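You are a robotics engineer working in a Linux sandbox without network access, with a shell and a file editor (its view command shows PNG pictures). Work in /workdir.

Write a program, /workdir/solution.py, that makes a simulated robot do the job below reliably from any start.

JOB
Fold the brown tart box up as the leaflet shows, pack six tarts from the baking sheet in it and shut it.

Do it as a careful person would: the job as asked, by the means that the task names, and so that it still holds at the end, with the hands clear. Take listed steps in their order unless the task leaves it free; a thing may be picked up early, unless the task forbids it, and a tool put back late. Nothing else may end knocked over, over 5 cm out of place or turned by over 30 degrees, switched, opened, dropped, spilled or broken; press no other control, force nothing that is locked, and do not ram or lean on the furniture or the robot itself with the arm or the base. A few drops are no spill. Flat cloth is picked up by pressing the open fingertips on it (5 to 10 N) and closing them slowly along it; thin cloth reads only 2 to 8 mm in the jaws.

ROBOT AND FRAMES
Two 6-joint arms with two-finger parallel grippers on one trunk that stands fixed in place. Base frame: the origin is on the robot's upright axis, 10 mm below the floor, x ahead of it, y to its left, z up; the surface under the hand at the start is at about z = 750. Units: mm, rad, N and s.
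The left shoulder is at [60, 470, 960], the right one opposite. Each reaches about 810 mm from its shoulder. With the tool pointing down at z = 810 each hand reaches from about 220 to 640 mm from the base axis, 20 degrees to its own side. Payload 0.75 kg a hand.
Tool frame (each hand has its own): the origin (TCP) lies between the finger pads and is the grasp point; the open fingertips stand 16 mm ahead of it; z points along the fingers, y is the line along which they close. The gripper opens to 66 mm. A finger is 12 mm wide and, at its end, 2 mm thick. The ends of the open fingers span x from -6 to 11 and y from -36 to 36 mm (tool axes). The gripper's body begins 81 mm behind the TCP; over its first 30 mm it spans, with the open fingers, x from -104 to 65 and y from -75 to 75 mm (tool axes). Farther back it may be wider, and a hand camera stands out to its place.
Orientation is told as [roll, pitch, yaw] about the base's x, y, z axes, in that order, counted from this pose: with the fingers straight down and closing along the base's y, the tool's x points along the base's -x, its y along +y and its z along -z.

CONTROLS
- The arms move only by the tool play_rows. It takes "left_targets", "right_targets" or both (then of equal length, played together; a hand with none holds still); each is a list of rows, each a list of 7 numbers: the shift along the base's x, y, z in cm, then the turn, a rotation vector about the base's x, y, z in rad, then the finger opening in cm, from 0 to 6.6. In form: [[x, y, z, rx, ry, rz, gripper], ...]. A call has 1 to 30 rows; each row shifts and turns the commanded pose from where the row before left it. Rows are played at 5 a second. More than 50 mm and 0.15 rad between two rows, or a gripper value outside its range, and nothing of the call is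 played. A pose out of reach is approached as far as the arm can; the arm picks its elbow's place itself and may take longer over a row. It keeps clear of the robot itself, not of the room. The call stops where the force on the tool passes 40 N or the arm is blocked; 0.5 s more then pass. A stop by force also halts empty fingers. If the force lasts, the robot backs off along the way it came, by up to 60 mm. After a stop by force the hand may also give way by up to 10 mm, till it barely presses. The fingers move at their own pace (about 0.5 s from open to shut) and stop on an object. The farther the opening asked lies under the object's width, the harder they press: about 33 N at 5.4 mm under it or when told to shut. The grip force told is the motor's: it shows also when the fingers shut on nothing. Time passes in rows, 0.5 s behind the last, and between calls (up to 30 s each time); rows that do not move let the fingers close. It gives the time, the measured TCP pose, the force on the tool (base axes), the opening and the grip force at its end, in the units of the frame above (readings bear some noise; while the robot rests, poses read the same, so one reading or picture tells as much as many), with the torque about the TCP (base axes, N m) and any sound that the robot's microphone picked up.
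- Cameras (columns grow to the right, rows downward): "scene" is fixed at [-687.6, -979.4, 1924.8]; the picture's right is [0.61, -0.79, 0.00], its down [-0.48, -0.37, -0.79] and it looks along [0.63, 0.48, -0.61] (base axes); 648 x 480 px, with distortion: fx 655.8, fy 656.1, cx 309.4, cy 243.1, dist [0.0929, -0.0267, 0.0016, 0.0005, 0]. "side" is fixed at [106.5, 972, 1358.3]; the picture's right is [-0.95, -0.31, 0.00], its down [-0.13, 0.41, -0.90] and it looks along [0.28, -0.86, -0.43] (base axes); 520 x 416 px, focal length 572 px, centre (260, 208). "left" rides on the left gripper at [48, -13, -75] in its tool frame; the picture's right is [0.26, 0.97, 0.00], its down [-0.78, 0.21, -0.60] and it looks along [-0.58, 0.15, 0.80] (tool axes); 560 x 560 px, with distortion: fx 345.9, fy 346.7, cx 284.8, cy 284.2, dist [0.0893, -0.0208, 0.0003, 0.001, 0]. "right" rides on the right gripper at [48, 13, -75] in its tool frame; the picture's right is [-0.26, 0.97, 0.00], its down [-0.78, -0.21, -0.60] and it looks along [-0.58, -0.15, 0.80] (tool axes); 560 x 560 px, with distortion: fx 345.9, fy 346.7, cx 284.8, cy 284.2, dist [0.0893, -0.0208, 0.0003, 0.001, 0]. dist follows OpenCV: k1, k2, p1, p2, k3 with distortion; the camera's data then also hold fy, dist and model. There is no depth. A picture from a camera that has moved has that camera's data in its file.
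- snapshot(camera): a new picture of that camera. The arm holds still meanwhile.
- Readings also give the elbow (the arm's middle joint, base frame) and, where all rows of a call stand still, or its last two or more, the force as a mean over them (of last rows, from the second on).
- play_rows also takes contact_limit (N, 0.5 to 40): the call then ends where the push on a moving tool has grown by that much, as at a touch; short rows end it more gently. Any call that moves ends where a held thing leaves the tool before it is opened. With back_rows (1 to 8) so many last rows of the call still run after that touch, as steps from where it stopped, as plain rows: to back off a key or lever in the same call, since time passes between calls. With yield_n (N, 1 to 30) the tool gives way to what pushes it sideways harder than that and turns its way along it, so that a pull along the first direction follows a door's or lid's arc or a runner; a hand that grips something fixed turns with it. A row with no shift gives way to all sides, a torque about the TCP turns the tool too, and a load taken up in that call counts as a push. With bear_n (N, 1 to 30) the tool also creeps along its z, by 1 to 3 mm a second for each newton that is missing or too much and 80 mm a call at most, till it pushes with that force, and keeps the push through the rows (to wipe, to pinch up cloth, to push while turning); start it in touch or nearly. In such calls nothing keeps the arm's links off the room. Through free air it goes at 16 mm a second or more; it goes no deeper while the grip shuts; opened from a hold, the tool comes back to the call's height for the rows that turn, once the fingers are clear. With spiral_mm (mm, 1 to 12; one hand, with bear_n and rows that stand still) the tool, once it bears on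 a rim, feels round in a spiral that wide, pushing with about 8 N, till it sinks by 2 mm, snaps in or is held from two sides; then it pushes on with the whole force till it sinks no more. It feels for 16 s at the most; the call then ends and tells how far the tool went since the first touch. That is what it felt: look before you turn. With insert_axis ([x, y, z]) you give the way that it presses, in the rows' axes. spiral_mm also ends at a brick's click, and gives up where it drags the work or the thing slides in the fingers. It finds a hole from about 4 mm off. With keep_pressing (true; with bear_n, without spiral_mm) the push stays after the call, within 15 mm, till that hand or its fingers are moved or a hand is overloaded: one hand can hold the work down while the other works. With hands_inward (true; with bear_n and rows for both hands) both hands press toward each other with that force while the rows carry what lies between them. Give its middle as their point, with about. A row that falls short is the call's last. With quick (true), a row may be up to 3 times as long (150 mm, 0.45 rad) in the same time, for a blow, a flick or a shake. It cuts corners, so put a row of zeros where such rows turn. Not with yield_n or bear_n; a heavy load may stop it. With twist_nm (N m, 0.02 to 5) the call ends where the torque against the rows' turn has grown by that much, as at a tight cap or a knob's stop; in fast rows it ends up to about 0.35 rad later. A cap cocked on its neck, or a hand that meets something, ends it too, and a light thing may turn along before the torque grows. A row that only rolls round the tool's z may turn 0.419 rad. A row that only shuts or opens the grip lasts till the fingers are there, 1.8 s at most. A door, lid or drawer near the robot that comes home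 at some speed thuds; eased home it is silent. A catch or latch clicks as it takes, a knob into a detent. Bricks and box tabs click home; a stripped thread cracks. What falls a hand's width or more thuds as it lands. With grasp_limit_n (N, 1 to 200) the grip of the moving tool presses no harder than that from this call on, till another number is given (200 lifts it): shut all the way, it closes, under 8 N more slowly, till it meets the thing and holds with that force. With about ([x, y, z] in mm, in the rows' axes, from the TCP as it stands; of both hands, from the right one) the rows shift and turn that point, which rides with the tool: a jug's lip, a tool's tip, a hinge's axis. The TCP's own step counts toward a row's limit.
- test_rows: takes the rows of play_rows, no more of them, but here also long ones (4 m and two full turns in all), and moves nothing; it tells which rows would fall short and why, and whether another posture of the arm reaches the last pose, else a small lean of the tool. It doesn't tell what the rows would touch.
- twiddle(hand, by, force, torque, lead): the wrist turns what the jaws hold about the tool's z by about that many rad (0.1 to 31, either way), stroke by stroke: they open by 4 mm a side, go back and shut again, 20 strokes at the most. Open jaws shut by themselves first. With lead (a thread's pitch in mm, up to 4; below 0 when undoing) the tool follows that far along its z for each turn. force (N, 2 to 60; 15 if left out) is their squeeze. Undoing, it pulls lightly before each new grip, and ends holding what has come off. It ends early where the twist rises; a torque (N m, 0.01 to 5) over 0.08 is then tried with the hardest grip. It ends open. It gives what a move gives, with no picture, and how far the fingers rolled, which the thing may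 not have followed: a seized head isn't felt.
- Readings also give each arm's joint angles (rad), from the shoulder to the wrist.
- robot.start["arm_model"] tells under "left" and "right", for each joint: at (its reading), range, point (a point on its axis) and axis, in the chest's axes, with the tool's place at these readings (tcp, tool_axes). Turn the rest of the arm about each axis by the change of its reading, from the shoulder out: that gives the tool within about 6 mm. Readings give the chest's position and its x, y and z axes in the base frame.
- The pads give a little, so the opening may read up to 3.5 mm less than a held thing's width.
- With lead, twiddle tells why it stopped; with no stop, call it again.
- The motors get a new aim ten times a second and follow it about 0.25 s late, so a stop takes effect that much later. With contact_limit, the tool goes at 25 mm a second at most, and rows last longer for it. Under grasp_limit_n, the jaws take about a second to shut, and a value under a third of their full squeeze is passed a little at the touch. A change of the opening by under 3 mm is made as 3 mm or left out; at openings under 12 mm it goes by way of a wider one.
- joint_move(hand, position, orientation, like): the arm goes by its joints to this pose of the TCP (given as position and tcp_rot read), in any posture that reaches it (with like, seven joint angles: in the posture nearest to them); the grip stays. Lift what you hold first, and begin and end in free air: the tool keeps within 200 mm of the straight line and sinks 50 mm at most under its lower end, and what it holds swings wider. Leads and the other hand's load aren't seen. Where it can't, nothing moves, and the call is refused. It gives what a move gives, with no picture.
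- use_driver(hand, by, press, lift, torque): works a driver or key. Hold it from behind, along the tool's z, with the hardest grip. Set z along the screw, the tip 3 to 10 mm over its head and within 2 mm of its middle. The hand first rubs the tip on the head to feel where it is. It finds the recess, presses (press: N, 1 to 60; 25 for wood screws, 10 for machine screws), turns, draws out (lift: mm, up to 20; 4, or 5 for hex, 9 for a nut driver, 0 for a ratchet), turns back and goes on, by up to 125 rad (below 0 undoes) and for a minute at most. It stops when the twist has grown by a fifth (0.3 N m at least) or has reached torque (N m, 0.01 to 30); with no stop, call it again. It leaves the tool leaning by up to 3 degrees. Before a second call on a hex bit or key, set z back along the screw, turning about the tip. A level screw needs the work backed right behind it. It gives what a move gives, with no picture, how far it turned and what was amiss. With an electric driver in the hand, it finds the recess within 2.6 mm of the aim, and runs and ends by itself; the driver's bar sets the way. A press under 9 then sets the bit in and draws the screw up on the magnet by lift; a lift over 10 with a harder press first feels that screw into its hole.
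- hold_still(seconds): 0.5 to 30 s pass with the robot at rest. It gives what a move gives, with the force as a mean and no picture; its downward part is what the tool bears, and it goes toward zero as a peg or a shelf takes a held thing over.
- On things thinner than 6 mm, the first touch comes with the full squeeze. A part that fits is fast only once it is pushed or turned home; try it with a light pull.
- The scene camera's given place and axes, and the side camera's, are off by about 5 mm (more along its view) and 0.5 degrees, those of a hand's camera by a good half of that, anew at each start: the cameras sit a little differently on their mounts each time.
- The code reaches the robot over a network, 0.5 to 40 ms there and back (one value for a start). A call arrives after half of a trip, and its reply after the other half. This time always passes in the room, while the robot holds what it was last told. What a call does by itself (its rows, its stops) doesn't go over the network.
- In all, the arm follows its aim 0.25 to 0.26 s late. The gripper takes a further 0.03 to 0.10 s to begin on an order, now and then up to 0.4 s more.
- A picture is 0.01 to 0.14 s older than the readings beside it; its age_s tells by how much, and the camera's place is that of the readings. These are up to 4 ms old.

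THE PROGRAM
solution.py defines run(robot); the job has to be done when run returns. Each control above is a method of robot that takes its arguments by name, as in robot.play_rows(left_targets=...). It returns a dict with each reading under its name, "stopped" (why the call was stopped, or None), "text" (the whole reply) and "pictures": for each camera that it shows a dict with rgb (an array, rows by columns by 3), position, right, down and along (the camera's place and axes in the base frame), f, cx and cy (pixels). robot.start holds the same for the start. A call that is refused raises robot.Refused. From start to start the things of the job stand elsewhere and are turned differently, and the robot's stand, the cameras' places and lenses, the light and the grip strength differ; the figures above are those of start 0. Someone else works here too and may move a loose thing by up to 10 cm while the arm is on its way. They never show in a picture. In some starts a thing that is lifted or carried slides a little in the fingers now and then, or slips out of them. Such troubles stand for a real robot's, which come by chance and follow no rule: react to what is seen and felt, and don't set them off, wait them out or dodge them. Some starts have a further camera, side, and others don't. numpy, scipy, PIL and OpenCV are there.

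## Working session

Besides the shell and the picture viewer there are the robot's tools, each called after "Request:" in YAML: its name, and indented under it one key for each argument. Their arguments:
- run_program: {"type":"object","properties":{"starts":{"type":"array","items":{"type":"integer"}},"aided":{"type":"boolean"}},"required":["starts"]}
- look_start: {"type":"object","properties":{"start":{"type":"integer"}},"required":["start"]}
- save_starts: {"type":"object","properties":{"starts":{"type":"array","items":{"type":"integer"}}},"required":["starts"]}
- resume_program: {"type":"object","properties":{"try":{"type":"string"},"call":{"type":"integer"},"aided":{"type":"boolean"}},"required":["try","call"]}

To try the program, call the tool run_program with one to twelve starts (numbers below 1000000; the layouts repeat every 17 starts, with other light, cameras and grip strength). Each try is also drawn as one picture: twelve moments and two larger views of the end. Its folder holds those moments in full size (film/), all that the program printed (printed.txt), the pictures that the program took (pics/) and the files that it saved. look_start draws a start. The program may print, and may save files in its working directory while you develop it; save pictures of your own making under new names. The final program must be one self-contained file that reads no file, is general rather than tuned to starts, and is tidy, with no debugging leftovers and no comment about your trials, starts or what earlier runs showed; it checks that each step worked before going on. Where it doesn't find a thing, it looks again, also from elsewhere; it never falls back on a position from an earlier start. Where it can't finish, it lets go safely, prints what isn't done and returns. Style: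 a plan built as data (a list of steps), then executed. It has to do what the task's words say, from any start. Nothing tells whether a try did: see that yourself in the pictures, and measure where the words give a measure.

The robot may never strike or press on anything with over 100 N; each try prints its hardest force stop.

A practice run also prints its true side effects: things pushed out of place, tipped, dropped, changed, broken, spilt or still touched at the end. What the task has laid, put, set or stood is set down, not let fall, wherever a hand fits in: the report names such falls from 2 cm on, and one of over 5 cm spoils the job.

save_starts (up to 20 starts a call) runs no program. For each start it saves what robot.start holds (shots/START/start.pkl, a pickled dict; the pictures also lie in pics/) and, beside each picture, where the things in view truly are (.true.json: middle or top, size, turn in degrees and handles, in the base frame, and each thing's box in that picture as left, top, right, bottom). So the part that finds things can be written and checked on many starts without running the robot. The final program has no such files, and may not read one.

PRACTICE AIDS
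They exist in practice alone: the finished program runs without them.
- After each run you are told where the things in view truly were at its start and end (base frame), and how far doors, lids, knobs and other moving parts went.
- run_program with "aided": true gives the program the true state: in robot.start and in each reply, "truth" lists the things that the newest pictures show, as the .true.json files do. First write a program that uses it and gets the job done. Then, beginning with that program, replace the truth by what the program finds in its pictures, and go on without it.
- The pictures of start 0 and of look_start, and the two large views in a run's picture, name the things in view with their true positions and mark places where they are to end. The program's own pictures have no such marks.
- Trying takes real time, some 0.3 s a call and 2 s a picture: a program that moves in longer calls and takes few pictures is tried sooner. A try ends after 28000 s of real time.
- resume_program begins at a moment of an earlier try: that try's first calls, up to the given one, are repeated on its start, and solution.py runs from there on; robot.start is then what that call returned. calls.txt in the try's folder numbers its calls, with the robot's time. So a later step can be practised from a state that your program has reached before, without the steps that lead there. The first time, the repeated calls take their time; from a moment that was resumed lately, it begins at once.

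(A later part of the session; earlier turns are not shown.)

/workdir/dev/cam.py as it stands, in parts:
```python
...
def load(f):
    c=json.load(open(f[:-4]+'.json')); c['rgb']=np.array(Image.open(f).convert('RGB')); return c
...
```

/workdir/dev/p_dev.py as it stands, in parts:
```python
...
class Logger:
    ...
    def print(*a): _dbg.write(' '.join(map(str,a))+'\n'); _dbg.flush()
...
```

```bash
cd /workdir; cat src/c_see.py src/d_room.py src/e_bench.py
```

```text
# ---------------------------------------------------------------- seeing

def finger(gap, side, length=72, step=12):
    """Corners of one finger, a wedge, in tool axes from the point between the fingertips."""
    return np.array([(x * (6 + 0.33 * s), side * (gap / 2 + y), -s) for s in np.arange(0, length + 1, step)
                     for x in (-1, 1) for y in (0.1 * s, 2.5 + 0.38 * s)])


def rim_samples(step=4.0):
    """Points along the faces' outlines: the face's number, the point, the outline's direction there."""
    samples = []
    for number, panel in enumerate(PANELS.values()):
        for a, b in zip(np.array(panel.outline), np.roll(panel.outline, -1, 0)):
            samples += [(number, *(a + unit(b - a) * d), 0, *unit(b - a), 0)
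                        for d in np.arange(2.5, np.linalg.norm(b - a) - 2, step)]
    samples = np.array(samples)
    samples[(samples[:, 2] > 186) & (abs(abs(samples[:, 1]) - TAB_MIDDLE) < TAB_WIDTH / 2), 2] += CARD
    return samples[:, 0].astype(int), samples[:, 1:4], samples[:, 4:]


def hangs_on(name, other):
    return name == other or bool(PANELS[name].parent) and hangs_on(PANELS[name].parent, other)


TAB_MIDDLE, TAB_WIDTH = 58.7, 33.5
RIM_FACE, RIM_POINT, RIM_DIRECTION = rim_samples()
CREASES = list(PANELS)[1:]
MOVED_BY = np.array([[hangs_on(name, crease) for crease in CREASES] for name in PANELS])


@dataclass
class Edges:
    """Outline points in view: their face, whether the picture has an edge there, how many pixels out it lies, and
    how that changes with a shift and a turn of the box and with each crease."""
    face: np.ndarray
    found: np.ndarray
    offset: np.ndarray
    slope: np.ndarray
    trust: np.ndarray
    points: np.ndarray = None  # DEV

    def weights(self, scale):
        return self.found * self.trust / (1 + (self.offset / scale) ** 2) ** 2

    def agreeing(self, tolerance=1.5):
        return self.found & (np.abs(self.offset) < tolerance)


class View:
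    """A picture of a hand camera."""

    def __init__(self, picture, arm):
        self.lens, self.arm = picture, arm
        R = camera_axes(picture) @ arm.mount[1].T
        self.q = arm.joints(picture["position"] - R @ arm.mount[0], R, arm.q)
        self.rgb = cv2.GaussianBlur(np.asarray(picture["rgb"], np.float32), (0, 0), 0.8)
        self.warmth, self.brightness = self.rgb @ np.float32([1, -0.7, -0.3]), self.rgb.mean(2)
        self.hidden = np.zeros(self.warmth.shape, np.float32)
        self.eye, self.axes = arm.mount
        for side in (-1, 1):
            hull = cv2.convexHull(self.project(finger(arm.gap, side) + TCP_TO_TIPS * Z).astype(np.int32))
            cv2.fillConvexPoly(self.hidden, hull, 1)
            cv2.polylines(self.hidden, [hull], True, 1, 40)
        self.eye, self.axes = arm.camera(self.q)

    def project(self, points):
        seen = (points - self.eye) @ self.axes
        x, y = np.clip(np.moveaxis(seen[..., :2], -1, 0) / np.maximum(seen[..., 2], 1), -3, 3)
        k1, k2, p1, p2, _ = self.lens["dist"]
        r2 = np.minimum(x * x + y * y, 2)
        radial = 1 + k1 * r2 + k2 * r2 ** 2
        return np.stack([self.lens["cx"] + self.lens["f"] * (x * radial + 2 * p1 * x * y + p2 * (r2 + 2 * x * x)),
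                         self.lens["cy"] + self.lens["fy"] * (y * radial + p1 * (r2 + 2 * y * y) + 2 * p2 * x * y)], -1)

    def sample(self, points, *images):
        """Whether a grid of points is in view, and what the images hold there."""
        pixels = self.project(points).astype(np.float32)
        hidden, *values = [cv2.remap(image, pixels, None, cv2.INTER_LINEAR, borderValue=1)
                           for image in (self.hidden, *images)]
        share = np.clip((ROBOT_DECK - points[..., 2]) / (self.eye[2] - points[..., 2]), 0, 1)
        past_deck = points[..., 0] + share * np.minimum(self.eye[0] - points[..., 0], 0) > ROBOT_FRONT - 10
        return ((hidden == 0) & past_deck, *values)

    def edges(self, box, reach):
        """Look for the box's outline up to `reach` pixels from where it should be."""
        frames = box.frames()
        R, t = (np.array(part)[RIM_FACE] for part in zip(*frames.values()))
        points, along = (R @ RIM_POINT[..., None])[..., 0] + t, (R @ RIM_DIRECTION[..., None])[..., 0]
        across = unit(np.cross(along, points - self.eye))
        across *= np.sign((across * np.cross(along, R[:, :, 2])).sum(1))[:, None]
        points += CARD * R[:, :, 2] * ((across * R[:, :, 2]).sum(1) > 0)[:, None]
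        behind = np.minimum(*(box.card_behind(self.eye, points + out * across) for out in (2.5, 6)))
        use = (behind > 6) & self.sample(points[None])[0][0]
        use[0] = True
        face, points, across, free = RIM_FACE[use], points[use], across[use], np.isinf(behind[use])
        pixel = 1 / np.maximum(np.linalg.norm(self.project(points + across) - self.project(points), axis=1), 0.1)
        steps = np.arange(-reach - 2, reach + 2.1, 0.5)
        seen, warmth, brightness = self.sample(points[:, None] + (pixel[:, None] * steps)[..., None] * across[:, None],
                                               self.warmth, self.brightness)
        strength = np.where(free[:, None], (warmth[:, :-6] - warmth[:, 6:]) / 10,
                            np.abs(np.log((brightness[:, 1:-5] + 20) / (brightness[:, 5:-1] + 20))) / 0.06)
        steps, strength = steps[4:-4], strength * (seen[:, :-6] & seen[:, 6:])
        peaks = strength[:, 1:-1] * (strength[:, 1:-1] >= np.maximum(1, np.maximum(strength[:, :-2], strength[:, 2:])))
        best = (peaks * (1 - 0.4 * (steps / reach) ** 2)).argmax(1)
        before, peak, after = np.take_along_axis(strength, best[:, None] + [0, 1, 2], 1).T
        offset = steps[best] + 0.25 * np.clip((after - before) / np.maximum(2 * peak - before - after, 1e-6), -1, 1)
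        trust = np.where(free, 1, 0.4) * np.clip(brightness.max(1) / 60, 0, 1) ** 2
        pivots, hinges = box.hinges(frames)
        folding = np.radians((np.cross(hinges, points[:, None] - pivots) * across[:, None]).sum(2)) * MOVED_BY[face]
        slope = np.c_[across, np.radians(np.cross(points - box.origin, across)), folding] / pixel[:, None]
        return Edges(face, peaks.any(1), offset, slope, trust, points)  # DEV
        return Edges(face, peaks.any(1), offset, slope, trust)

    def align(self, box, widest):
        """Move the camera till the box fits the picture."""
        for reach in narrowing(widest):
            edges = self.edges(box, reach)
            step = robust_step([edges], np.arange(6), vec(20, 20, 20, 3, 3, 3), np.zeros(6), reach)
            back = spin(-np.radians(step[3:]))
            self.eye, self.axes = box.origin + back @ (self.eye - box.origin - step[:3]), back @ self.axes
        return edges


def narrowing(widest):
    return [reach for reach in (40, 30, 20, 12, 7, 4, 3, 3) if reach <= widest]


def robust_step(all_edges, columns, spreads, so_far, reach):
    """The change that lays the outline on the edges found, paying little heed to strays."""
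    step = np.zeros(len(columns))
    for scale in np.maximum(reach * vec(2, 1, 0.6, 0.4, 0.3), 1):
        stiffness, pull = np.diag(spreads ** -2.0), -so_far / spreads ** 2
        for edges in all_edges:
            slope = edges.slope[:, columns]
            weighted = slope.T * replace(edges, offset=edges.offset - slope @ step).weights(scale) / scale ** 2
            stiffness, pull = stiffness + weighted @ slope, pull + weighted @ edges.offset
        step = np.linalg.solve(stiffness, pull)
    return step


def fit_box(box, views, spreads, widest, drift=30):
    """Refine the box's place and its folds; `spreads` tells by how many degrees each crease may be off."""
    columns = [0, 1, 5] + [6 + CREASES.index(name) for name in spreads]
    change, fitted = np.zeros(len(columns)), box
    for reach in narrowing(widest):
        change += robust_step([view.edges(fitted, reach) for view in views], columns,
                              vec(drift, drift, drift / 3, *spreads.values()), change, reach)
        folds = {name: box.angles[name] + by for name, by in zip(spreads, change[3:])}
        fitted = Box(box.origin + vec(*change[:2], 0), box.yaw + change[2], {**box.angles, **folds})
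    return fitted


def agreement(box, views, crease=None, tolerance=2.0):
    """How much of the outline, or of the part beyond a crease, the pictures bear out, and how much is in view."""
    good = total = 0
    for view in views:
        edges = view.edges(box, tolerance + 1)
        trust = edges.trust * (MOVED_BY[edges.face, CREASES.index(crease)] if crease else 1)
        good, total = good + trust @ edges.agreeing(tolerance), total + trust.sum()
    return good, total


def merit(box, views, crease=None):
    good, total = agreement(box, views, crease)
    return good - 0.4 * total


def measure_box(box, views, outcome, locked):
    """Fit the box to the pictures; its folds may have got any part of the way to those of the outcome."""
    def refitted(trial, widest):
        return fit_box(trial, views, dict.fromkeys([*trial.bent(locked), *outcome], 5), widest)

    def best(trials):
        return max(trials, key=lambda trial: merit(trial, views))

    start, end = [box.angles[name] for name in outcome], list(outcome.values())
    count = int(np.abs(np.subtract(end, start)).max(initial=0) / 15 + 1.5)
    box = best(refitted(box.folded(dict(zip(outcome, angles))), 30) for angles in np.linspace(start, end, count))
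    for name in CREASES:
        if name not in locked and merit(box, views, name) < -3:
            other = best(box.folded({name: angle}) for angle in range(-45 if name in EARS else 0, 116, 3))
            box = refitted(other, 7) if merit(other, views, name) > 3 else box
    return refitted(box, 4)


def table_grid(level, cell):
    x, y = np.meshgrid(np.arange(-100, 950, cell), np.arange(-950, 700, cell), indexing="ij")
    return np.stack([x, y, np.full(x.shape, level)], -1)


def likely_places(box, view, cell=6, count=5):
    """Places of the box, anywhere on the table, at which its shape matches the warm part of the picture."""
    grid = table_grid(box.origin[2], cell)
    seen, warmth = view.sample(grid, cv2.GaussianBlur(view.warmth, (0, 0), 2))
    seen = seen.astype(np.float32)
    around = cv2.GaussianBlur(warmth * seen, (0, 0), 3) / (cv2.GaussianBlur(seen, (0, 0), 3) + 1e-3)
    contrast, places = np.tanh((warmth - around) / 5) * seen, []
    for yaw in range(-180, 180, 5):
        shape = np.zeros((141, 141), np.float32)
        for corners in replace(box, yaw=yaw).corners().values():
            shadow = view.eye + (corners - view.eye) * ((box.origin[2] - view.eye[2]) / (corners - view.eye)[:, 2:])
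            cv2.fillConvexPoly(shape, np.round((shadow - box.origin)[:, 1::-1] / cell + 70).astype(np.int32), 1)
        match = cv2.filter2D(contrast, -1, shape - cv2.GaussianBlur(shape, (0, 0), 3), borderType=cv2.BORDER_CONSTANT)
        places.append((match.max(), Box(grid[np.unravel_index(match.argmax(), match.shape)], yaw, box.angles)))
    peaks = [place for k, place in enumerate(places) if place[0] >= max(places[k - 1][0], places[k - 71][0])]
    return [place for _, place in sorted(peaks, key=lambda place: -place[0])[:count]]


@dataclass
class Sighting:
    """A camera's place and axes in the frame of the flat blank, and the weight of that finding."""
    view: View
    eye: np.ndarray
    axes: np.ndarray
    weight: np.ndarray

    def misfit(self, errors, origin, yaw):
        eye, axes = self.view.arm.camera(self.view.q, errors)
        R = axes @ self.axes.T
        return self.weight @ np.r_[eye - R @ self.eye - origin, np.degrees(rotation_vector(R @ turn(Z, -yaw)))]


def looseness(slope):
    """The covariance of the box's shift and turn that these outline points leave, if each is a pixel off."""
    return np.linalg.inv(slope[:, :6].T @ slope[:, :6] + 1e-4 * np.eye(6))


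def sight_blank(view, box, reach=40):
    """The sighting that the picture gives, or None if the blank's outline does not fit well."""
    view.eye, view.axes = view.arm.camera(view.q)
    edges = view.align(box, reach)
    good = edges.agreeing(1)
    if good.sum() < max(55, 0.55 * len(good)):
        return None
    covariance = looseness(edges.slope[good]) + np.diag([0.5] * 3 + [0.06] * 3) ** 2
    return Sighting(view, box.local(view.eye), turn(Z, -box.yaw) @ view.axes,
                    np.linalg.inv(np.linalg.cholesky(covariance)))


def calibrate(arms, box, sightings):
    """Fit both arms' errors and the blank's place to the sightings; give the blank and each sighting's misfit."""
    spreads = np.r_[np.tile([0.015, 0.01, 0.01, 0.05, 0.03, 0.05] + [3] * 6 + [0.005] * 3, 2), 50, 50, 50, 20]

    def unpack(scaled):
        values = scaled * spreads
        return dict(zip(HANDS, (values[:15], values[15:30]))), box.origin + values[30:33], box.yaw + values[33]

    def misfits(scaled):
        errors, origin, yaw = unpack(scaled)
        return np.array([each.misfit(errors[each.view.arm.name], origin, yaw) for each in sightings])

    guess = np.r_[np.concatenate([arms[name].errors for name in HANDS]), 0, 0, 0, 0] / spreads
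    best = least_squares(lambda scaled: np.r_[misfits(scaled).ravel(), scaled], guess, loss="soft_l1", f_scale=2,
                         ftol=1e-4, max_nfev=40).x
    errors, origin, yaw = unpack(best)
    for name in HANDS:
        arms[name].errors[:] = errors[name]
    return Box(origin, yaw), np.linalg.norm(misfits(best), axis=1)


# ---------------------------------------------------------------- the room

CELL = 5.0
LEAFLET_HEIGHT, SHEET_HEIGHT = 290.0, 30.0


def signed_distance(region):
    outside, inside = (cv2.distanceTransform(part.astype(np.uint8), cv2.DIST_L2, 5) for part in (~region, region))
    return CELL * np.clip(outside - inside, -1000, 1000)


def opened(mask, size):
    return cv2.morphologyEx(mask.astype(np.uint8), cv2.MORPH_OPEN, cv2.getStructuringElement(cv2.MORPH_ELLIPSE, (size, size)))


class Room:
    """The table's level, and maps of the distance from the leaflet, the baking sheet and the table's edge."""

    def __init__(self, level):
        self.level, self.grid = level, table_grid(level, CELL)
        self.from_leaflet = 480 - self.grid[..., 0]
        self.from_sheet = np.full(self.grid.shape[:2], -100.0)
        self.from_edge = self.from_sheet.copy()

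    def at(self, distances, points):
        cells = np.clip(np.round((points - self.grid[0, 0])[:, :2] / CELL), 0, np.array(distances.shape) - 1)
        return distances[tuple(cells.astype(int).T)]

    def clearance(self, points, over_sheet=SHEET_HEIGHT):
        height = points[:, 2] - self.level
        return min(np.maximum(self.at(self.from_leaflet, points) + 0.25 * height, height - LEAFLET_HEIGHT).min(),
                   np.maximum(self.at(self.from_sheet, points), height - over_sheet).min())

    def covered(self, outlines):
        mask = np.zeros(self.grid.shape[:2], np.uint8)
        for corners in outlines:
            cv2.fillConvexPoly(mask, np.round((corners - self.grid[0, 0])[:, 1::-1] / CELL).astype(np.int32), 1)
        return mask > 0

    def bare(self, views, from_blank):
        """Where one of a camera's pictures shows the colour that the table has round the blank."""
        tints = []
        for view in views:
            red, green, _ = cv2.split(cv2.GaussianBlur(view.rgb, (0, 0), 1))
            seen, tint = view.sample(self.grid, (green - red) / (green + red + 40))
            tints.append(np.where(seen & (unit(view.eye - self.grid)[..., 2] > 0.4), tint, np.nan))
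        tints = np.array(tints)
        card, table = np.nanmedian(tints[:, from_blank < -10]), np.nanmedian(tints[:, abs(from_blank - 20) < 10])
        return ((tints - card) / (table - card) > 0.72).any(0)

    def chart(self, views, box):
        """Map the table, and what stands on it: the baking sheet is the small thing nearest to the box's front."""
        from_blank = signed_distance(self.covered(box.corners().values()))
        bare = np.any([self.bare([view for view in views if view.arm.name == name], from_blank) for name in HANDS], 0)
        _, parts = cv2.connectedComponents(opened(bare | (from_blank < 12), 5))
        free = parts == np.median(parts[from_blank < 0])
        table = self.covered([self.grid[free][cv2.convexHull(np.argwhere(free).astype(np.int32), returnPoints=False)[:, 0]]])
        count, things = cv2.connectedComponents(opened(table & ~free, 9))
        things = [(signed_distance(things == number) < 16) & table & ~free for number in range(1, count)]
        front = box.origin + 300 * heading(box.yaw + 90)
        small = [thing for thing in things if 20000 < thing.sum() * CELL ** 2 < 65000]
        if not small:
            raise Failed("the baking sheet is not to be seen")
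        sheet = min(small, key=lambda thing: np.linalg.norm(self.grid[thing].mean(0) - front))
        self.from_sheet, self.from_edge = signed_distance(sheet), -signed_distance(table)
        self.from_leaflet = signed_distance(np.any([thing for thing in things if thing.sum() * CELL ** 2 > 20000], 0) & ~sheet)


# ---------------------------------------------------------------- moving among things

def block(*spans):
    return np.array(list(itertools.product(*(np.linspace(a, b, int((b - a) / 40) + 2) for a, b in spans))))


HAND_BODY = np.r_[block((-30, 30), (-75, 75), (-151, -97)), block((-106, -40), (-22, 22), (-151, -104)),
                  block((40, 65), (-25, 25), (-111, -84)), block((-30, 30), (-32, 32), (-246, -190))]


def hand_points(pose):
    return pose.p + np.r_[HAND_BODY, finger(pose.gap, 1, step=36), finger(pose.gap, -1, step=36)] @ pose.R.T


def aimed(place, target, yaw):
    """An open hand at the place whose camera has the target in clear view."""
    way = unit(target - 50 * heading(yaw) - place)
    return Pose(place, tool(yaw, np.degrees(np.arccos(-way[2])), np.degrees(np.arctan2(way[1], way[0]))), 66)


class Bench(Mover):
    """The robot at its table: it knows the room and the box, and finds ways clear of them."""

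    def __init__(self, robot):
        super().__init__(robot)
        self.left, self.right = self.arms["left"], self.arms["right"]
        self.room, self.box, self.first_views = Room(745.0), None, {}
        for arm in self.arms.values():
            picture = self.robot.snapshot(camera=arm.name)["pictures"][arm.name]
            arm.find_mount(picture)
            self.first_views[arm.name] = View(picture, arm)
            self.anchor(arm)

    def other(self, arm):
        return self.left if arm is self.right else self.right

    def clearance(self, arm, q, gap, over_sheet=SHEET_HEIGHT):
        """How far the hand is from the things on the table and from the robot's own deck."""
        _, _, tcp, R = arm.links(q)
        as_read = hand_points(Pose(tcp + TCP_TO_TIPS * R[:, 2], R, gap))
        return min(self.room.clearance(hand_points(replace(arm.tips(q), gap=gap)), over_sheet),
                   np.maximum(as_read[:, 0] - ROBOT_FRONT, as_read[:, 2] - ROBOT_DECK).min(),
                   np.maximum(np.hypot(*(as_read - arm.shoulder).T[:2]) - 105, as_read[:, 2] - 1030).min())

    def free_air(self, arm, q):
        points = hand_points(arm.tips(q))
        gaps = [self.clearance(arm, q, arm.gap), points[:, 2].min() - self.room.level - 10,
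                cdist(points, hand_points(self.other(arm).tips())).min() - 20]
        if self.box:
            card = self.box.cloud()
            gaps.append(np.maximum(cdist(points[:, :2], card[:, :2]) - 20, points[:, 2:] - card[:, 2]).min())
        return min(gaps)

    def travel(self, arm, pose, near=USUAL_POSTURE):
        """Go to the pose by the joints, with the arm raised on the way as far as is needed."""
        if not arm.anchored:
            self.anchor(arm)
        start, goal = arm.planned, arm.solve(pose, near)
        wanted = min(25, self.free_air(arm, start), self.free_air(arm, goal)) - 3
        routes = []
        for lift in (0, 0.1, 0.2, 0.35, 0.5):
            raised = [np.clip(q - lift * vec(0, 1, 0.3, 0, 0, 0), *JOINT_RANGE.T) for q in (start, goal)] if lift else []
            route = [start, *raised, goal]
            room = min(self.free_air(arm, q) for a, b in zip(route, route[1:])
                       for q in np.linspace(a, b, int(np.abs(b - a) @ [12, 12, 10, 4, 4, 2]) + 2))
            routes.append((room, -lift, route))
            if room >= wanted:
                break
        self.swing(arm, max(routes)[2], pose)

    def park(self, arm):
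        pose = Pose(vec(300, -400 * arm.side, self.room.level + 260), tool(20 * arm.side), 66)
        if np.linalg.norm(arm.goal.p - pose.p) > 40:
            self.travel(arm, pose)

    def back_off(self):
        """Let go, and lift both hands clear of whatever they are at; where that fails, more toward the shoulder."""
        for homeward, arm in itertools.product((0, 10, 25, 50), (self.right, self.left)):
            here = arm.tips()
            if here.p[2] < self.room.level + 170:
                eased = here.up(4, gap=min(arm.gap + 8, 66))
                clear = eased.back(45).up(15, gap=max(eased.gap, 40)).moved(homeward * unit(arm.shoulder - here.p))
                arm.anchored = False
                with contextlib.suppress(Stopped, Unreachable):
                    self.glide(arm, eased, clear, clear.up(max(self.room.level + 190 - clear.p[2], 0)),
                               speed=10, grasp_limit_n=200)

    def picture(self, arm):
        self.take(self.robot.hold_still(seconds=0.5))
        return View(self.robot.snapshot(camera=arm.name)["pictures"][arm.name], arm)

    def views_from(self, arm, poses):
        for pose in poses:
            try:
                self.travel(arm, pose)
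                yield self.picture(arm)
            except Stopped:
                self.back_off()

    def foreseen(self, arm, pose):
        """The edges of the box that the camera would have in view from the pose."""
        view = copy.copy(self.first_views[arm.name])
        view.eye, view.axes = arm.camera(arm.solve(pose, USUAL_POSTURE))
        return view.edges(self.box, 1)

    def comfortable(self, arm, pose):
        try:
            q = arm.solve(pose, USUAL_POSTURE)
        except Unreachable:
            return False
        return arm.ease(q) > 10 and self.free_air(arm, q) > 20

    # ------------------------------------------------------------ the first look round

    def overviews(self, arm):
        places = {"right": ((230, -250, 0), (330, -520, 80), (240, -480, 0), (370, -90, -90), (260, -60, 10)),
                  "left": ((330, 420, -70), (250, 300, 0), (270, 100, 0), (400, 120, 50))}
        return [Pose(vec(x, y, self.room.level + 290), tool(yaw), 66) for x, y, yaw in places[arm.name]]

    def calibration_poses(self, arm, count):
        """Poses as unlike each other as can be, from which much of the blank's outline is seen."""
        options = []
        for x, y, height, yaw in itertools.product((250, 340, 430), range(-550, 351, 100), (130, 250), range(-135, 136, 45)):
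            place = vec(x, y, self.room.level + height)
            along = np.clip(0.6 * self.box.local(place)[1], -200, 90)
            pose = aimed(place, self.box.origin + along * heading(self.box.yaw + 90), yaw)
            if pose.R[2, 2] < -cos(48) and self.comfortable(arm, pose):
                q = arm.solve(pose, USUAL_POSTURE)
                if abs(q[3]) < 1.6 and abs(q[5]) < 2.2 and looseness(self.foreseen(arm, pose).slope).trace() < 2.5:
                    options.append((q * [3, 1.5, 1.5, 1.5, 1.5, 1], pose))
        chosen = options[:1]
        while len(chosen) < min(count, len(options)):
            chosen.append(max(options, key=lambda option: min(np.linalg.norm(option[0] - q) for q, _ in chosen)))
        return [pose for _, pose in sorted(chosen, key=lambda option: option[0][5])]

    def find_blank(self, views):
        """The best of the places at which the pictures may show the flat blank."""
        places = [(merit(place, [view]), place) for view in views
                  for place in likely_places(Box(vec(350, -200, self.room.level), 0), view) if sight_blank(view, place)]
        if not places:
            raise Failed("the flat box is not to be seen")
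        return max(places, key=lambda place: place[0])[1]

    def survey(self):
        """Look round, and once more if the pictures do not agree, as when a thing has been moved meanwhile."""
        with contextlib.suppress(Failed):
            return self.look_round()
        self.look_round()

    def look_round(self):
        """Find the blank, calibrate both arms on its outline, and map the table."""
        views, sightings, self.box = [], [], None
        for arm in (self.right, self.left):
            self.park(self.other(arm))
            first = list(self.views_from(arm, self.overviews(arm)))
            self.box = self.box or self.find_blank(first)
            for view in itertools.chain(first, self.views_from(arm, self.calibration_poses(arm, 9))):
                views.append(view)
                if sighting := sight_blank(view, self.box):
                    sightings.append(sighting)
                    self.box, _ = calibrate(self.arms, self.box, sightings)
        for reach in (12, 4):
            sightings = [sighting for view in views if (sighting := sight_blank(view, self.box, reach))]
            self.box, misfits = calibrate(self.arms, self.box, sightings)
        dbg('survey', self.box.origin, round(self.box.yaw, 1), [sum(s.view.arm is a for s in sightings) for a in (self.right, self.left)], np.sort(misfits)[-4:])  # DEV
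        if min(sum(each.view.arm is arm for each in sightings) for arm in self.arms.values()) < 6 or misfits.max() > 15:
            raise Failed("the pictures of the flat box do not agree")
        for view in views:
            view.eye, view.axes = view.arm.camera(view.q)
        room = Room(self.box.origin[2])
        room.chart(views, self.box)
        self.room = room
```

```bash
cd /workdir; cat src/h_tarts.py src/z_dev.py; head -5 runs/089_start89/dbg.txt | cut -c1-600
```

```text
# ---------------------------------------------------------------- the tarts

TART_RADIUS, TART_TOP, TART_GRIP, BOX_HEIGHT, HOVERING, CARRYING_HEIGHT = 27.0, 25.0, 3.0, 55.0, 26.0, 64.0
SLOTS = np.array([(x, y, TART_TOP - 2) for y in (-34, 26) for x in (59, -59, 0)])


def likeness_to_tart(view, grid, cell, in_box):
    """How clearly, on most sides, the picture shows a tart round each point of the grid: in the box by its bright rim,
    elsewhere by being more orange than its surroundings."""
    red, green, blue = cv2.split(view.rgb)
    ridges = cv2.dilate(cv2.morphologyEx(np.log(green + 20), cv2.MORPH_TOPHAT, np.ones((7, 7))), np.ones((3, 3)))
    seen, orange, ridges = view.sample(grid, (red - blue) / (red + blue + 60), ridges)
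    seen = cv2.erode(np.float32(seen & (unit(view.eye - grid)[..., 2] > 0.5)), np.ones((5, 5)))
    orange = cv2.GaussianBlur(orange, (0, 0), 1.2 / cell)

    def rings(image, *radii):
        return np.array([[cv2.warpAffine(image, np.c_[np.eye(2), -radius / cell * heading(way)[:2]], image.shape[::-1])
                          for way in np.arange(0, 360, 22.5)] for radius in radii])

    sides = np.where(in_box, 0.6 * (rings(ridges, 22.5, 25).max(0) - rings(ridges, 12, 15).mean(0)),
                     rings(orange, 18.5, 21.5).max(0) - rings(orange, 27, 31).min(0))
    in_view = rings(seen, 18, 31).min(0) > 0.99
    return np.where(in_view.sum(0) >= 13, np.sort(np.where(in_view, sides, 1), 0)[1:7].mean(0), np.nan)


def tarts_in(views, box, centre, span, cell=2.0):
    """The middles of the tarts' tops that the pictures show round the centre, the clearest first."""
    steps = np.arange(-span, span + 1, cell)
    grid = vec(*centre[:2], box.origin[2] + TART_TOP) + np.stack(np.meshgrid(steps, steps, 0, indexing="ij"), -1)[:, :, 0]
    local = box.local(grid)
    in_box, on_card = within_walls(local) > 16, (np.abs(local + 110 * Y) < (125, 215, 100)).all(-1)
    maps = np.reshape([likeness_to_tart(view, grid, cell, in_box) for view in views], (-1, *in_box.shape))
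    likeness, tarts = np.nansum(maps, 0) / np.maximum(np.isfinite(maps).sum(0), 1) * (in_box | ~on_card), []
    SCORES.clear()  # DEV
    while likeness.max() > 0.065:
        peak = grid[np.unravel_index(likeness.argmax(), likeness.shape)]
        near = np.linalg.norm(grid - peak, axis=-1) < 40
        tarts.append(np.average(grid[near], 0, np.maximum(likeness[near] - 0.7 * likeness.max(), 0)))
        SCORES.append(likeness.max())  # DEV
        likeness[near] = 0
    return np.reshape(tarts, (-1, 3))
SCORES = []  # DEV


def tart_grip(top, yaw, tilt, gap):
    R = tool(yaw, tilt, yaw)
    return Pose(top + (11 - abs(tilt) / 15) * R[:, 2], R, gap)


def within_walls(points):
    """How far points in the box's frame lie inside its walls."""
    return np.minimum(105 - np.abs(points[..., 0]), 75 - np.abs(points[..., 1] + 1.5))


def packing_and_shutting(angles, tilt):
    """The moves that decide where the box has to stand, if the hand may lean so far to reach its back row."""
    grips = [tart_grip(slot, -60 if slot[0] >= 0 else -85, tilt if slot[1] < 0 else tilt - 16, 60) for slot in SLOTS]
    return [Move("left", [pose]) for grip in grips for pose in (grip, grip.up(CARRYING_HEIGHT))] + shut_lid(angles)


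class Packer(Folder):
    """Finds the tarts and sets them in the box with the left hand."""

    def bring_near(self):
        """Put the box as near to the left hand as there is room for."""
        for tilt in (22, 28, 34, 40):
            with contextlib.suppress(Failed):
                self.prepare(lambda angles: packing_and_shutting(angles, tilt))
                return self.park(self.right)
        raise Failed("the left hand cannot reach into the box")

    def view_of(self, target, side):
        """A picture of the spot from a little to one side, or None if the left hand cannot get there."""
        way = target - self.left.shoulder
        yaw = np.degrees(np.arctan2(way[1], way[0])) + 15 * side
        poses = [aimed(target + 190 * Z - short * heading(yaw) + 40 * side * heading(yaw - 90), target, yaw)
                 for short in range(50, 300, 30)]
        return next(self.views_from(self.left, [pose for pose in poses if self.comfortable(self.left, pose)][:2]), None)

    def views_of_box(self):
        return list(filter(None, [self.view_of(self.slots()[1], -1), self.view_of(self.box.origin, 1)]))

    def packed_tarts(self, set_down):
        """The tarts in the box; one that was set down there and is not made out is taken to be at its slot."""
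        views = self.views_of_box()
        if not self.glance(self.left, {}):
            self.look({})
            self.bring_near()
            views = self.views_of_box()
        tarts = tarts_in(views, self.box, self.box.origin, 150)
        tarts = tarts[within_walls(self.box.local(tarts)) > 0]
        self.report_tarts(tarts)  # DEV
        slots = self.slots()[sorted(set_down)]
        unseen = slots[cdist(slots, tarts).min(1, initial=1000) > 35]
        return np.r_[tarts, unseen[:max(len(set_down) - len(tarts), 0)]]

    def loose_tarts(self, tried):
        """The tarts outside the box: look at the sheet, and farther round till one is seen that has not been tried twice."""
        sheet = self.room.grid[self.room.from_sheet < 0].mean(0)
        between, views = (sheet + self.box.origin) / 2, []
        for targets in ([sheet] * 2, [sheet + 110 * heading(way) for way in (-90, 0, 90, 180)],
                        [between + 170 * heading(way) for way in (0, 180)]):
            views += filter(None, map(self.view_of, targets, itertools.cycle((-1, 1))))
            tarts = tarts_in(views, self.box, between, 400)
            tarts = tarts[np.min([self.room.at(self.room.from_edge, tarts), self.room.at(self.room.from_leaflet, tarts),
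                                  -within_walls(self.box.local(tarts))], 0) > 12]
            dbg('  loose', len(tarts), *[f'{x*100:.0f}' for x in SCORES])  # DEV
            if ((cdist(tarts, tried) < 15).sum(1) < 2).any():
                break
        return tarts

    def slots(self):
        return self.box.origin + SLOTS @ turn(Z, self.box.yaw).T

    def fit_of(self, grip, others):
        """How much room, up to 5 mm, the left hand has in this grip on a tart."""
        try:
            postures = [self.left.solve(pose, USUAL_POSTURE) for pose in (grip, grip.up(CARRYING_HEIGHT))]
        except Unreachable:
            return -1000
        points = grip.p + np.r_[HAND_BODY, finger(grip.gap, 1, step=4), finger(grip.gap, -1, step=4)] @ grip.R.T
        local = self.box.local(points)
        walls = within_walls(local) if within_walls(self.box.local(grip.p)) > 0 else -10 - within_walls(local)
        beside = cdist(points[:, :2], others[:, :2]).min(1, initial=1000) - TART_RADIUS
        return min(5, *[self.left.ease(q) / 4 for q in postures], self.clearance(self.left, postures[0], grip.gap, 0),
                   np.maximum(walls, local[:, 2] - BOX_HEIGHT).min() + 5, np.maximum(beside, local[:, 2] - TART_TOP).min())

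    def grips(self, tart, slot, others):
        """The hand's yaw at the tart and at the slot, and the tilt that it keeps on the way."""
        options = []
        for tilt in range(-6, 43, 3):
            fits, yaws = zip(*[max((self.fit_of(tart_grip(top, yaw, tilt, gap), others) - abs(yaw + 50) / 100, yaw)
                                   for yaw in range(-140, 41, 10)) for top, gap in ((tart, 66), (slot, 61))])
            options.append((min(fits) - abs(tilt) / 10, *yaws, tilt))
        fit, *angles = max(options)
        dbg('  grips', tart[:2].round(), round(fit), angles)  # DEV
        if fit < -8:
            raise Unreachable
        return angles

    def corrected(self, pose):
        """The pose to ask for, to make up for what the left hand is off its last one."""
        return pose.moved(np.clip(self.left.goal.p - self.left.tips().p, -6, 6))

    def sight(self, tart, reach):
        """Where the left hand's camera shows the tart now."""
        for seen in tarts_in([self.picture(self.left)], self.box, tart, 70, 1):
            dbg('  sight', (seen - tart)[:2].round(), f'{SCORES[0]:.2f}')  # DEV
            if np.linalg.norm(seen - tart) < reach:
                return seen
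        raise Stopped("the tart is not where it was")

    def reach_round(self, tart, yaw, tilt, wary):
        """Bring the open fingers down round the tart, if it is still there when they are just above it."""
        self.travel(self.left, tart_grip(tart, yaw, tilt, 66).back(75 - tilt / 3).up(0.7 * tilt))
        tart = self.sight(tart, 20)
        self.glide(self.left, tart_grip(tart, yaw, tilt, 66).up(HOVERING), speed=7)
        if wary:
            self.sight(tart, 7)
        self.glide(self.left, self.corrected(tart_grip(tart, yaw, tilt, 66)), speed=4)
        return tart

    def carry(self, pose, speed):
        """Move the tart in the jaws; a stop ends that only if the tart is gone or the stop comes again."""
        for _ in range(3):
            with contextlib.suppress(Stopped):
                self.left.goal = replace(self.left.goal, gap=0)
                self.glide(self.left, replace(pose, gap=0), speed=speed, holding=True, grasp_limit_n=TART_GRIP)
                if self.left.gap > TART_RADIUS:
                    return
            if self.left.gap < TART_RADIUS:
                break
        raise Stopped("the tart cannot be carried on")

    def transfer(self, tart, slot, others, wary):
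        """Take a tart and set it down at the slot."""
        arm, (first_yaw, last_yaw, tilt) = self.left, self.grips(tart, slot, others)
        tart = self.reach_round(tart, first_yaw, tilt, wary)
        held = (tart - arm.tips().p) @ arm.goal.R * (1, 0, 1)
        self.carry(arm.goal, 40)
        self.take(self.robot.hold_still(seconds=1))
        dbg('  held', tart[:2].round(), held.round(), 'gap', arm.gap, arm.grip, f'{SCORES[-1]:.2f}')  # DEV
        self.empty, way = False, []
        for top, yaw in zip(np.linspace(tart, slot, 40), np.linspace(first_yaw, last_yaw, 40)):
            R = tool(yaw, tilt, yaw)
            way.append(Pose(top - R @ held, R, 0))
        outside = [pose for pose in way if within_walls(self.box.local(pose.p)) < -50][-1:]
        for pose in (way[0].up(32), *[pose.up(height) for pose in outside for height in (32, CARRYING_HEIGHT)]):
            self.carry(pose, 12)
        if not outside:
            self.carry(way[0].up(CARRYING_HEIGHT), 12)
        self.carry(way[-1].up(CARRYING_HEIGHT), 12)
        self.carry(way[-1].up(HOVERING), 7)
        self.carry(self.corrected(way[-1]), 4)
        dbg('  set', self.box.local(arm.tips().p + arm.tips().R @ held).round(), 'gap', arm.gap, arm.grip)  # DEV
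        free = replace(arm.goal, gap=min(arm.gap + 10, 66))
        self.glide(arm, free, free, speed=40)
        self.glide(arm, free.up(20), free.up(CARRYING_HEIGHT), speed=6)

    def pack(self):
        """Set tarts in the free slots, those that lie astray in the box first, till all six are in their places."""
        self.bring_near()
        set_down, tried = set(), np.empty((0, 3))
        for _ in range(18):
            tarts = self.packed_tarts(set_down)
            waiting = np.flatnonzero((cdist(tarts, self.slots()).min(1) > 16) & (cdist(tarts, tried) > 10).all(1))
            if not len(waiting):
                if len(tarts) >= len(SLOTS):
                    return
                loose = self.loose_tarts(tried)
                waiting, tarts = np.argsort((cdist(loose, tried) < 15).sum(1) // 2, kind="stable"), np.r_[loose, tarts]
            for number in waiting[:1]:
                tart, others, tried = tarts[number], np.delete(tarts, number, 0), np.r_[tried, tarts[[number]]]
                space = cdist(self.slots(), others).min(1, initial=2 * TART_RADIUS - 6)
                try:
                    if space.max() > 2 * TART_RADIUS - 14:
                        self.transfer(tart, self.slots()[space.argmax()], others, wary=(cdist([tart], tried) < 7).sum() < 2)
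                        set_down = set_down - set(np.flatnonzero(cdist([tart], self.slots()) < 35)) | {space.argmax()}
                except (Stopped, Unreachable) as why:
                    dbg('  !! tart:', repr(why))  # DEV
                    self.back_off()
        raise Failed("not all six tarts are seen in the box")


# ---------------------------------------------------------------- DEV ONLY
import os, pickle, time, traceback, builtins
np.set_printoptions(precision=1, suppress=True, linewidth=200)
def short(n):
    if not n.startswith('brown'): return n
    return n[15:].replace('left','far').replace('right','near').replace('lid ','') or 'floor'
def abbr(k): return {'front wall':'c1','wall top':'c2','inner wall':'c3','back wall':'c4'}.get(k) or (''.join(w[0] for w in k.split()).upper() if ' ' in k else k)
class Logger:
    def __init__(s,robot):
        s._r=robot; s.start=robot.start; s.Refused=robot.Refused; s._f=open('log.pkl','wb'); s.n=0; s.truth={}; s.old={}; s._put('start',{},robot.start)
    def _put(s,name,kw,o):
        for t in o.get('truth',[]): s.truth[short(t['name'])]=t
        s.tarts=[t for t in o.get('truth',[]) if t['name']=='tart']
        for l in o['text'].split('\n') if name not in ('start','snapshot') else []:
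            if l and not l.startswith(('left_','right_','clock','chest','right joints','left joints','stops so')): dbg(f'#{s.n} TEXT',l[:130])
        e={k:v for k,v in o.items() if k not in('pictures','text')}
        e['pictures']={c:{**p,'rgb':cv2.imencode('.jpg',p['rgb'],[1,97,cv2.IMWRITE_JPEG_SAMPLING_FACTOR,cv2.IMWRITE_JPEG_SAMPLING_FACTOR_444])[1]} for c,p in o.get('pictures',{}).items()}
        pickle.dump((name,kw,e),s._f); s._f.flush()
    def __getattr__(s,name):
        def f(**kw):
            s.n+=1
            o=getattr(s._r,name)(**kw); s._put(name,kw,o); return o
        return f
    def state(s):
        if 'floor' not in s.truth: return ''
        b=s.truth['floor']; now={k:round(t['now']) for k,t in s.truth.items() if 'now' in t}; now['box']=(*map(int,b['centre'][:2]),round((b['yaw'])%360-180))+((b['tilt'],) if b['tilt'] else ()); old=s.old; s.old=now
        return ' '.join(f"{abbr(k)}={v}".replace(' ','') for k,v in now.items() if old.get(k,0)!=v)
_dbg=open('dbg.txt','w')
def dbg(*a): _dbg.write(' '.join(map(str,a))+'\n'); _dbg.flush()
def true_box(T,z):
    b=T['floor']; box=Box(vec(*b['centre'][:2],z),b['yaw']%360-180)
    for k in PANELS: box.angles[k]=T.get(k,{}).get('now',0.0)
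    return box
_det=open('det.txt','w')
_dbg0=dbg
def det(*a): _det.write(' '.join(map(str,a))+'\n'); _det.flush()
def dbg(*a): _dbg0(*a); det(*a)
def _off(s,box):
    if 'floor' not in s.robot.truth: return ''
    B=true_box(s.robot.truth,box.origin[2]); return f"off {B.local(box.origin)[:2].round()} {box.yaw-B.yaw:.0f}"
def _report(s,box,views,creases):
    T=s.robot.truth; tr=lambda k:T.get(k,{}).get('now',0.0); s.robot.state()
    dbg(f'#{s.robot.n} look',box.origin[:2].round(),round(box.yaw),'%.0f/%.0f'%agreement(box,views),s.off(box),*[f"{abbr(k)}={box.angles[k]:.0f}"+(f"({tr(k):.0f})" if T else '') for k in CREASES if k in creases or T and abs(box.angles[k]-tr(k))>6])
def _show(s,a,move,felt):
    n=s.number; t=a.tips(); R=turn(Z,s.box.yaw)
    if move.poses or move.gap is not None: det(f"   #{s.robot.n} {a.name[0]}{n}",s.box.local(t.p).round(),'e',felt.miss.round(),'z',np.sort(felt.fingertips[-1][:,2]),'F',(a.force@R).round(),f'g {a.gap:.0f}/{a.goal.gap:.0f} {a.grip:.0f}',s.robot.state(),*(['O',felt.offset] if any(move.heed) else []))
Folder.off,Folder.report,Folder.show=_off,_report,_show
def save_state(m,k):
    pickle.dump(dict(n=m.robot.n,k=k,next=PLAN[min(k,len(PLAN)-1)].name,box=(m.box.origin,m.box.yaw,m.box.angles),room={a:np.float16(b) if a[:4]=='from' else b for a,b in vars(m.room).items() if a!='grid'},
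      arms={h:(a.errors,a.lag,a.lag_covariance) for h,a in m.arms.items()},truth=m.robot.truth),open(f'state{k}.pkl','wb'))
def load_state(m,S):
    m.box=Box(*S['box']); m.room=Room(S['room']['level']); vars(m.room).update({a:np.float32(b) if a[:4]=='from' else b for a,b in S['room'].items()})
    for h,a in m.arms.items(): a.errors[:],a.lag,a.lag_covariance=S['arms'][h]
def dev_run(robot,last=99):
    import glob
    first=0; L=Logger(robot); S=None
    if robot.start['clock']>1:
        key=np.r_[robot.start['left_position'],robot.start['right_position'],robot.start['clock']]
        d,f=min((np.abs(np.load(f)-key)@[1,1,1,1,1,1,.01],f) for f in glob.glob('/workdir/runs/*/key*.npy'))
        S=pickle.load(open(f.replace('key','state').replace('npy','pkl'),'rb')); first=S['k']; L.n=S['n']; L.truth={**S['truth'],**L.truth}; dbg('resumed',f[14:],round(d,1)); pickle.dump(S,open('first.pkl','wb')); pickle.dump(S,open('state1.pkl','wb'))
    m=WORKER(L); t0=time.time(); c0=time.process_time()
    if S:
        load_state(m,S)
        if 'next' in S: first=[s.name for s in PLAN].index(S['next'])
        names=[s.name for s in PLAN[:first]]
        if 'take the tray as locked' in names: m.lock(LOCKED_TRAY)
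        if 'pack six tarts' in names: m.empty=False
    for k,step in list(enumerate(PLAN))[first:last+1]:
        dbg(f'-- {k} {step.name} #{L.n} t={m.reply["clock"]:.0f}')
        try: step.action(m,*step.details)
        except Failed as e: dbg('FAILED',e); break
        save_state(m,k+1); np.save(f'key{k+1}.npy',np.r_[m.reply['left_position'],m.reply['right_position'],m.reply['clock']])
    dbg(f'end #{L.n} t={m.reply["clock"]:.0f} real {time.time()-t0:.0f} cpu {time.process_time()-c0:.0f}')
def _rt(s,tarts):
    o=''
    if s.robot.tarts:
        B=true_box(s.robot.truth,s.robot.truth['floor']['foot_top_z'][0])
        o=' '.join('(%.0f,%.0f,%.0f%s)'%(*B.local(np.array(t['centre'])),f",T{t['tilt']}" if t['tilt'] else '') for t in s.robot.tarts if within_walls(B.local(np.array(t['centre'])))>0 or t['tilt'])
    dbg(f'#{s.robot.n} tarts',len(tarts)); det('   in',*[s.box.local(t)[:2].round() for t in tarts],'|',*[f'{x*100:.0f}' for x in SCORES],'| true',o)
Packer.report_tarts=_rt
WORKER=Packer
-- 0 find the flat box #4 t=2
survey [ 341.4 -241.1  736.3] -24.5 [13, 10] [3.4 3.6 3.7 4.7]
-- 1 fold the far side up #87 t=150
  glance [-0.7  1.4] -0.0 81/81 off [8. 9.] 0
#145 look [ 339. -238.] -26 304/314 off [8. 7.] 0 FS=11(8)
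```

```bash
cd /workdir; python3 - <<'EOF'
import json,glob
for d in sorted(glob.glob('shots/*'))[:40]:
    fs=glob.glob(d+'/**/*scene*.true.json',recursive=True)
    if not fs: continue
    T=json.load(open(fs[0]))
    T=T if isinstance(T,list) else T.get('things',T)
    out=[]
    for t in T:
        if t['name'] in('brown tart box','tart','baking sheet') : out.append((t['name'][:5],t.get('size')))
    print(d,out[:3])
EOF
ls runs | tail -15
```

```text
shots/0 [('brown', [213.0, 163.0, 3.0]), ('tart', [48.0, 47.0, 21.0]), ('tart', [48.0, 47.0, 21.0])]
shots/1 [('brown', [213.0, 163.0, 3.0]), ('tart', [49.0, 48.0, 20.0]), ('tart', [49.0, 48.0, 20.0])]
shots/10 [('brown', [213.0, 163.0, 3.0]), ('tart', [53.0, 51.0, 22.0]), ('tart', [53.0, 51.0, 22.0])]
shots/11 [('brown', [213.0, 163.0, 3.0]), ('tart', [47.0, 46.0, 22.0]), ('tart', [47.0, 46.0, 22.0])]
shots/12 [('brown', [213.0, 163.0, 3.0]), ('tart', [52.0, 51.0, 20.0]), ('tart', [52.0, 51.0, 20.0])]
shots/13 [('brown', [213.0, 163.0, 3.0]), ('tart', [52.0, 51.0, 20.0]), ('tart', [52.0, 51.0, 20.0])]
shots/14 [('brown', [213.0, 163.0, 3.0]), ('tart', [48.0, 47.0, 22.0]), ('tart', [48.0, 47.0, 22.0])]
shots/15 [('brown', [213.0, 163.0, 3.0]), ('tart', [50.0, 49.0, 21.0]), ('tart', [50.0, 49.0, 21.0])]
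shots/16 [('brown', [213.0, 163.0, 3.0]), ('tart', [48.0, 47.0, 22.0]), ('tart', [48.0, 47.0, 22.0])]
shots/2 [('brown', [213.0, 163.0, 3.0]), ('tart', [50.0, 49.0, 22.0]), ('tart', [50.0, 49.0, 22.0])]
shots/3 [('brown', [213.0, 163.0, 3.0]), ('tart', [49.0, 48.0, 22.0]), ('tart', [49.0, 48.0, 22.0])]
shots/4 [('brown', [213.0, 163.0, 3.0]), ('tart', [49.0, 47.0, 22.0]), ('tart', [49.0, 47.0, 22.0])]
shots/5 [('brown', [213.0, 163.0, 3.0]), ('tart', [53.0, 52.0, 20.0]), ('tart', [53.0, 52.0, 20.0])]
shots/6 [('brown', [213.0, 163.0, 3.0]), ('tart', [51.0, 49.0, 20.0]), ('tart', [51.0, 49.0, 20.0])]
shots/7 [('brown', [213.0, 163.0, 3.0]), ('tart', [48.0, 47.0, 23.0]), ('tart', [48.0, 47.0, 23.0])]
shots/8 [('brown', [213.0, 163.0, 3.0]), ('tart', [54.0, 53.0, 20.0]), ('tart', [54.0, 53.0, 20.0])]
shots/9 [('brown', [213.0, 163.0, 3.0]), ('tart', [51.0, 49.0, 21.0]), ('tart', [51.0, 49.0, 21.0])]
088_start58
088_start59
088_start66
089_start28
089_start30
089_start66
089_start68
089_start69
089_start70
089_start77
089_start78
089_start80
089_start84
089_start89
089_start93
```

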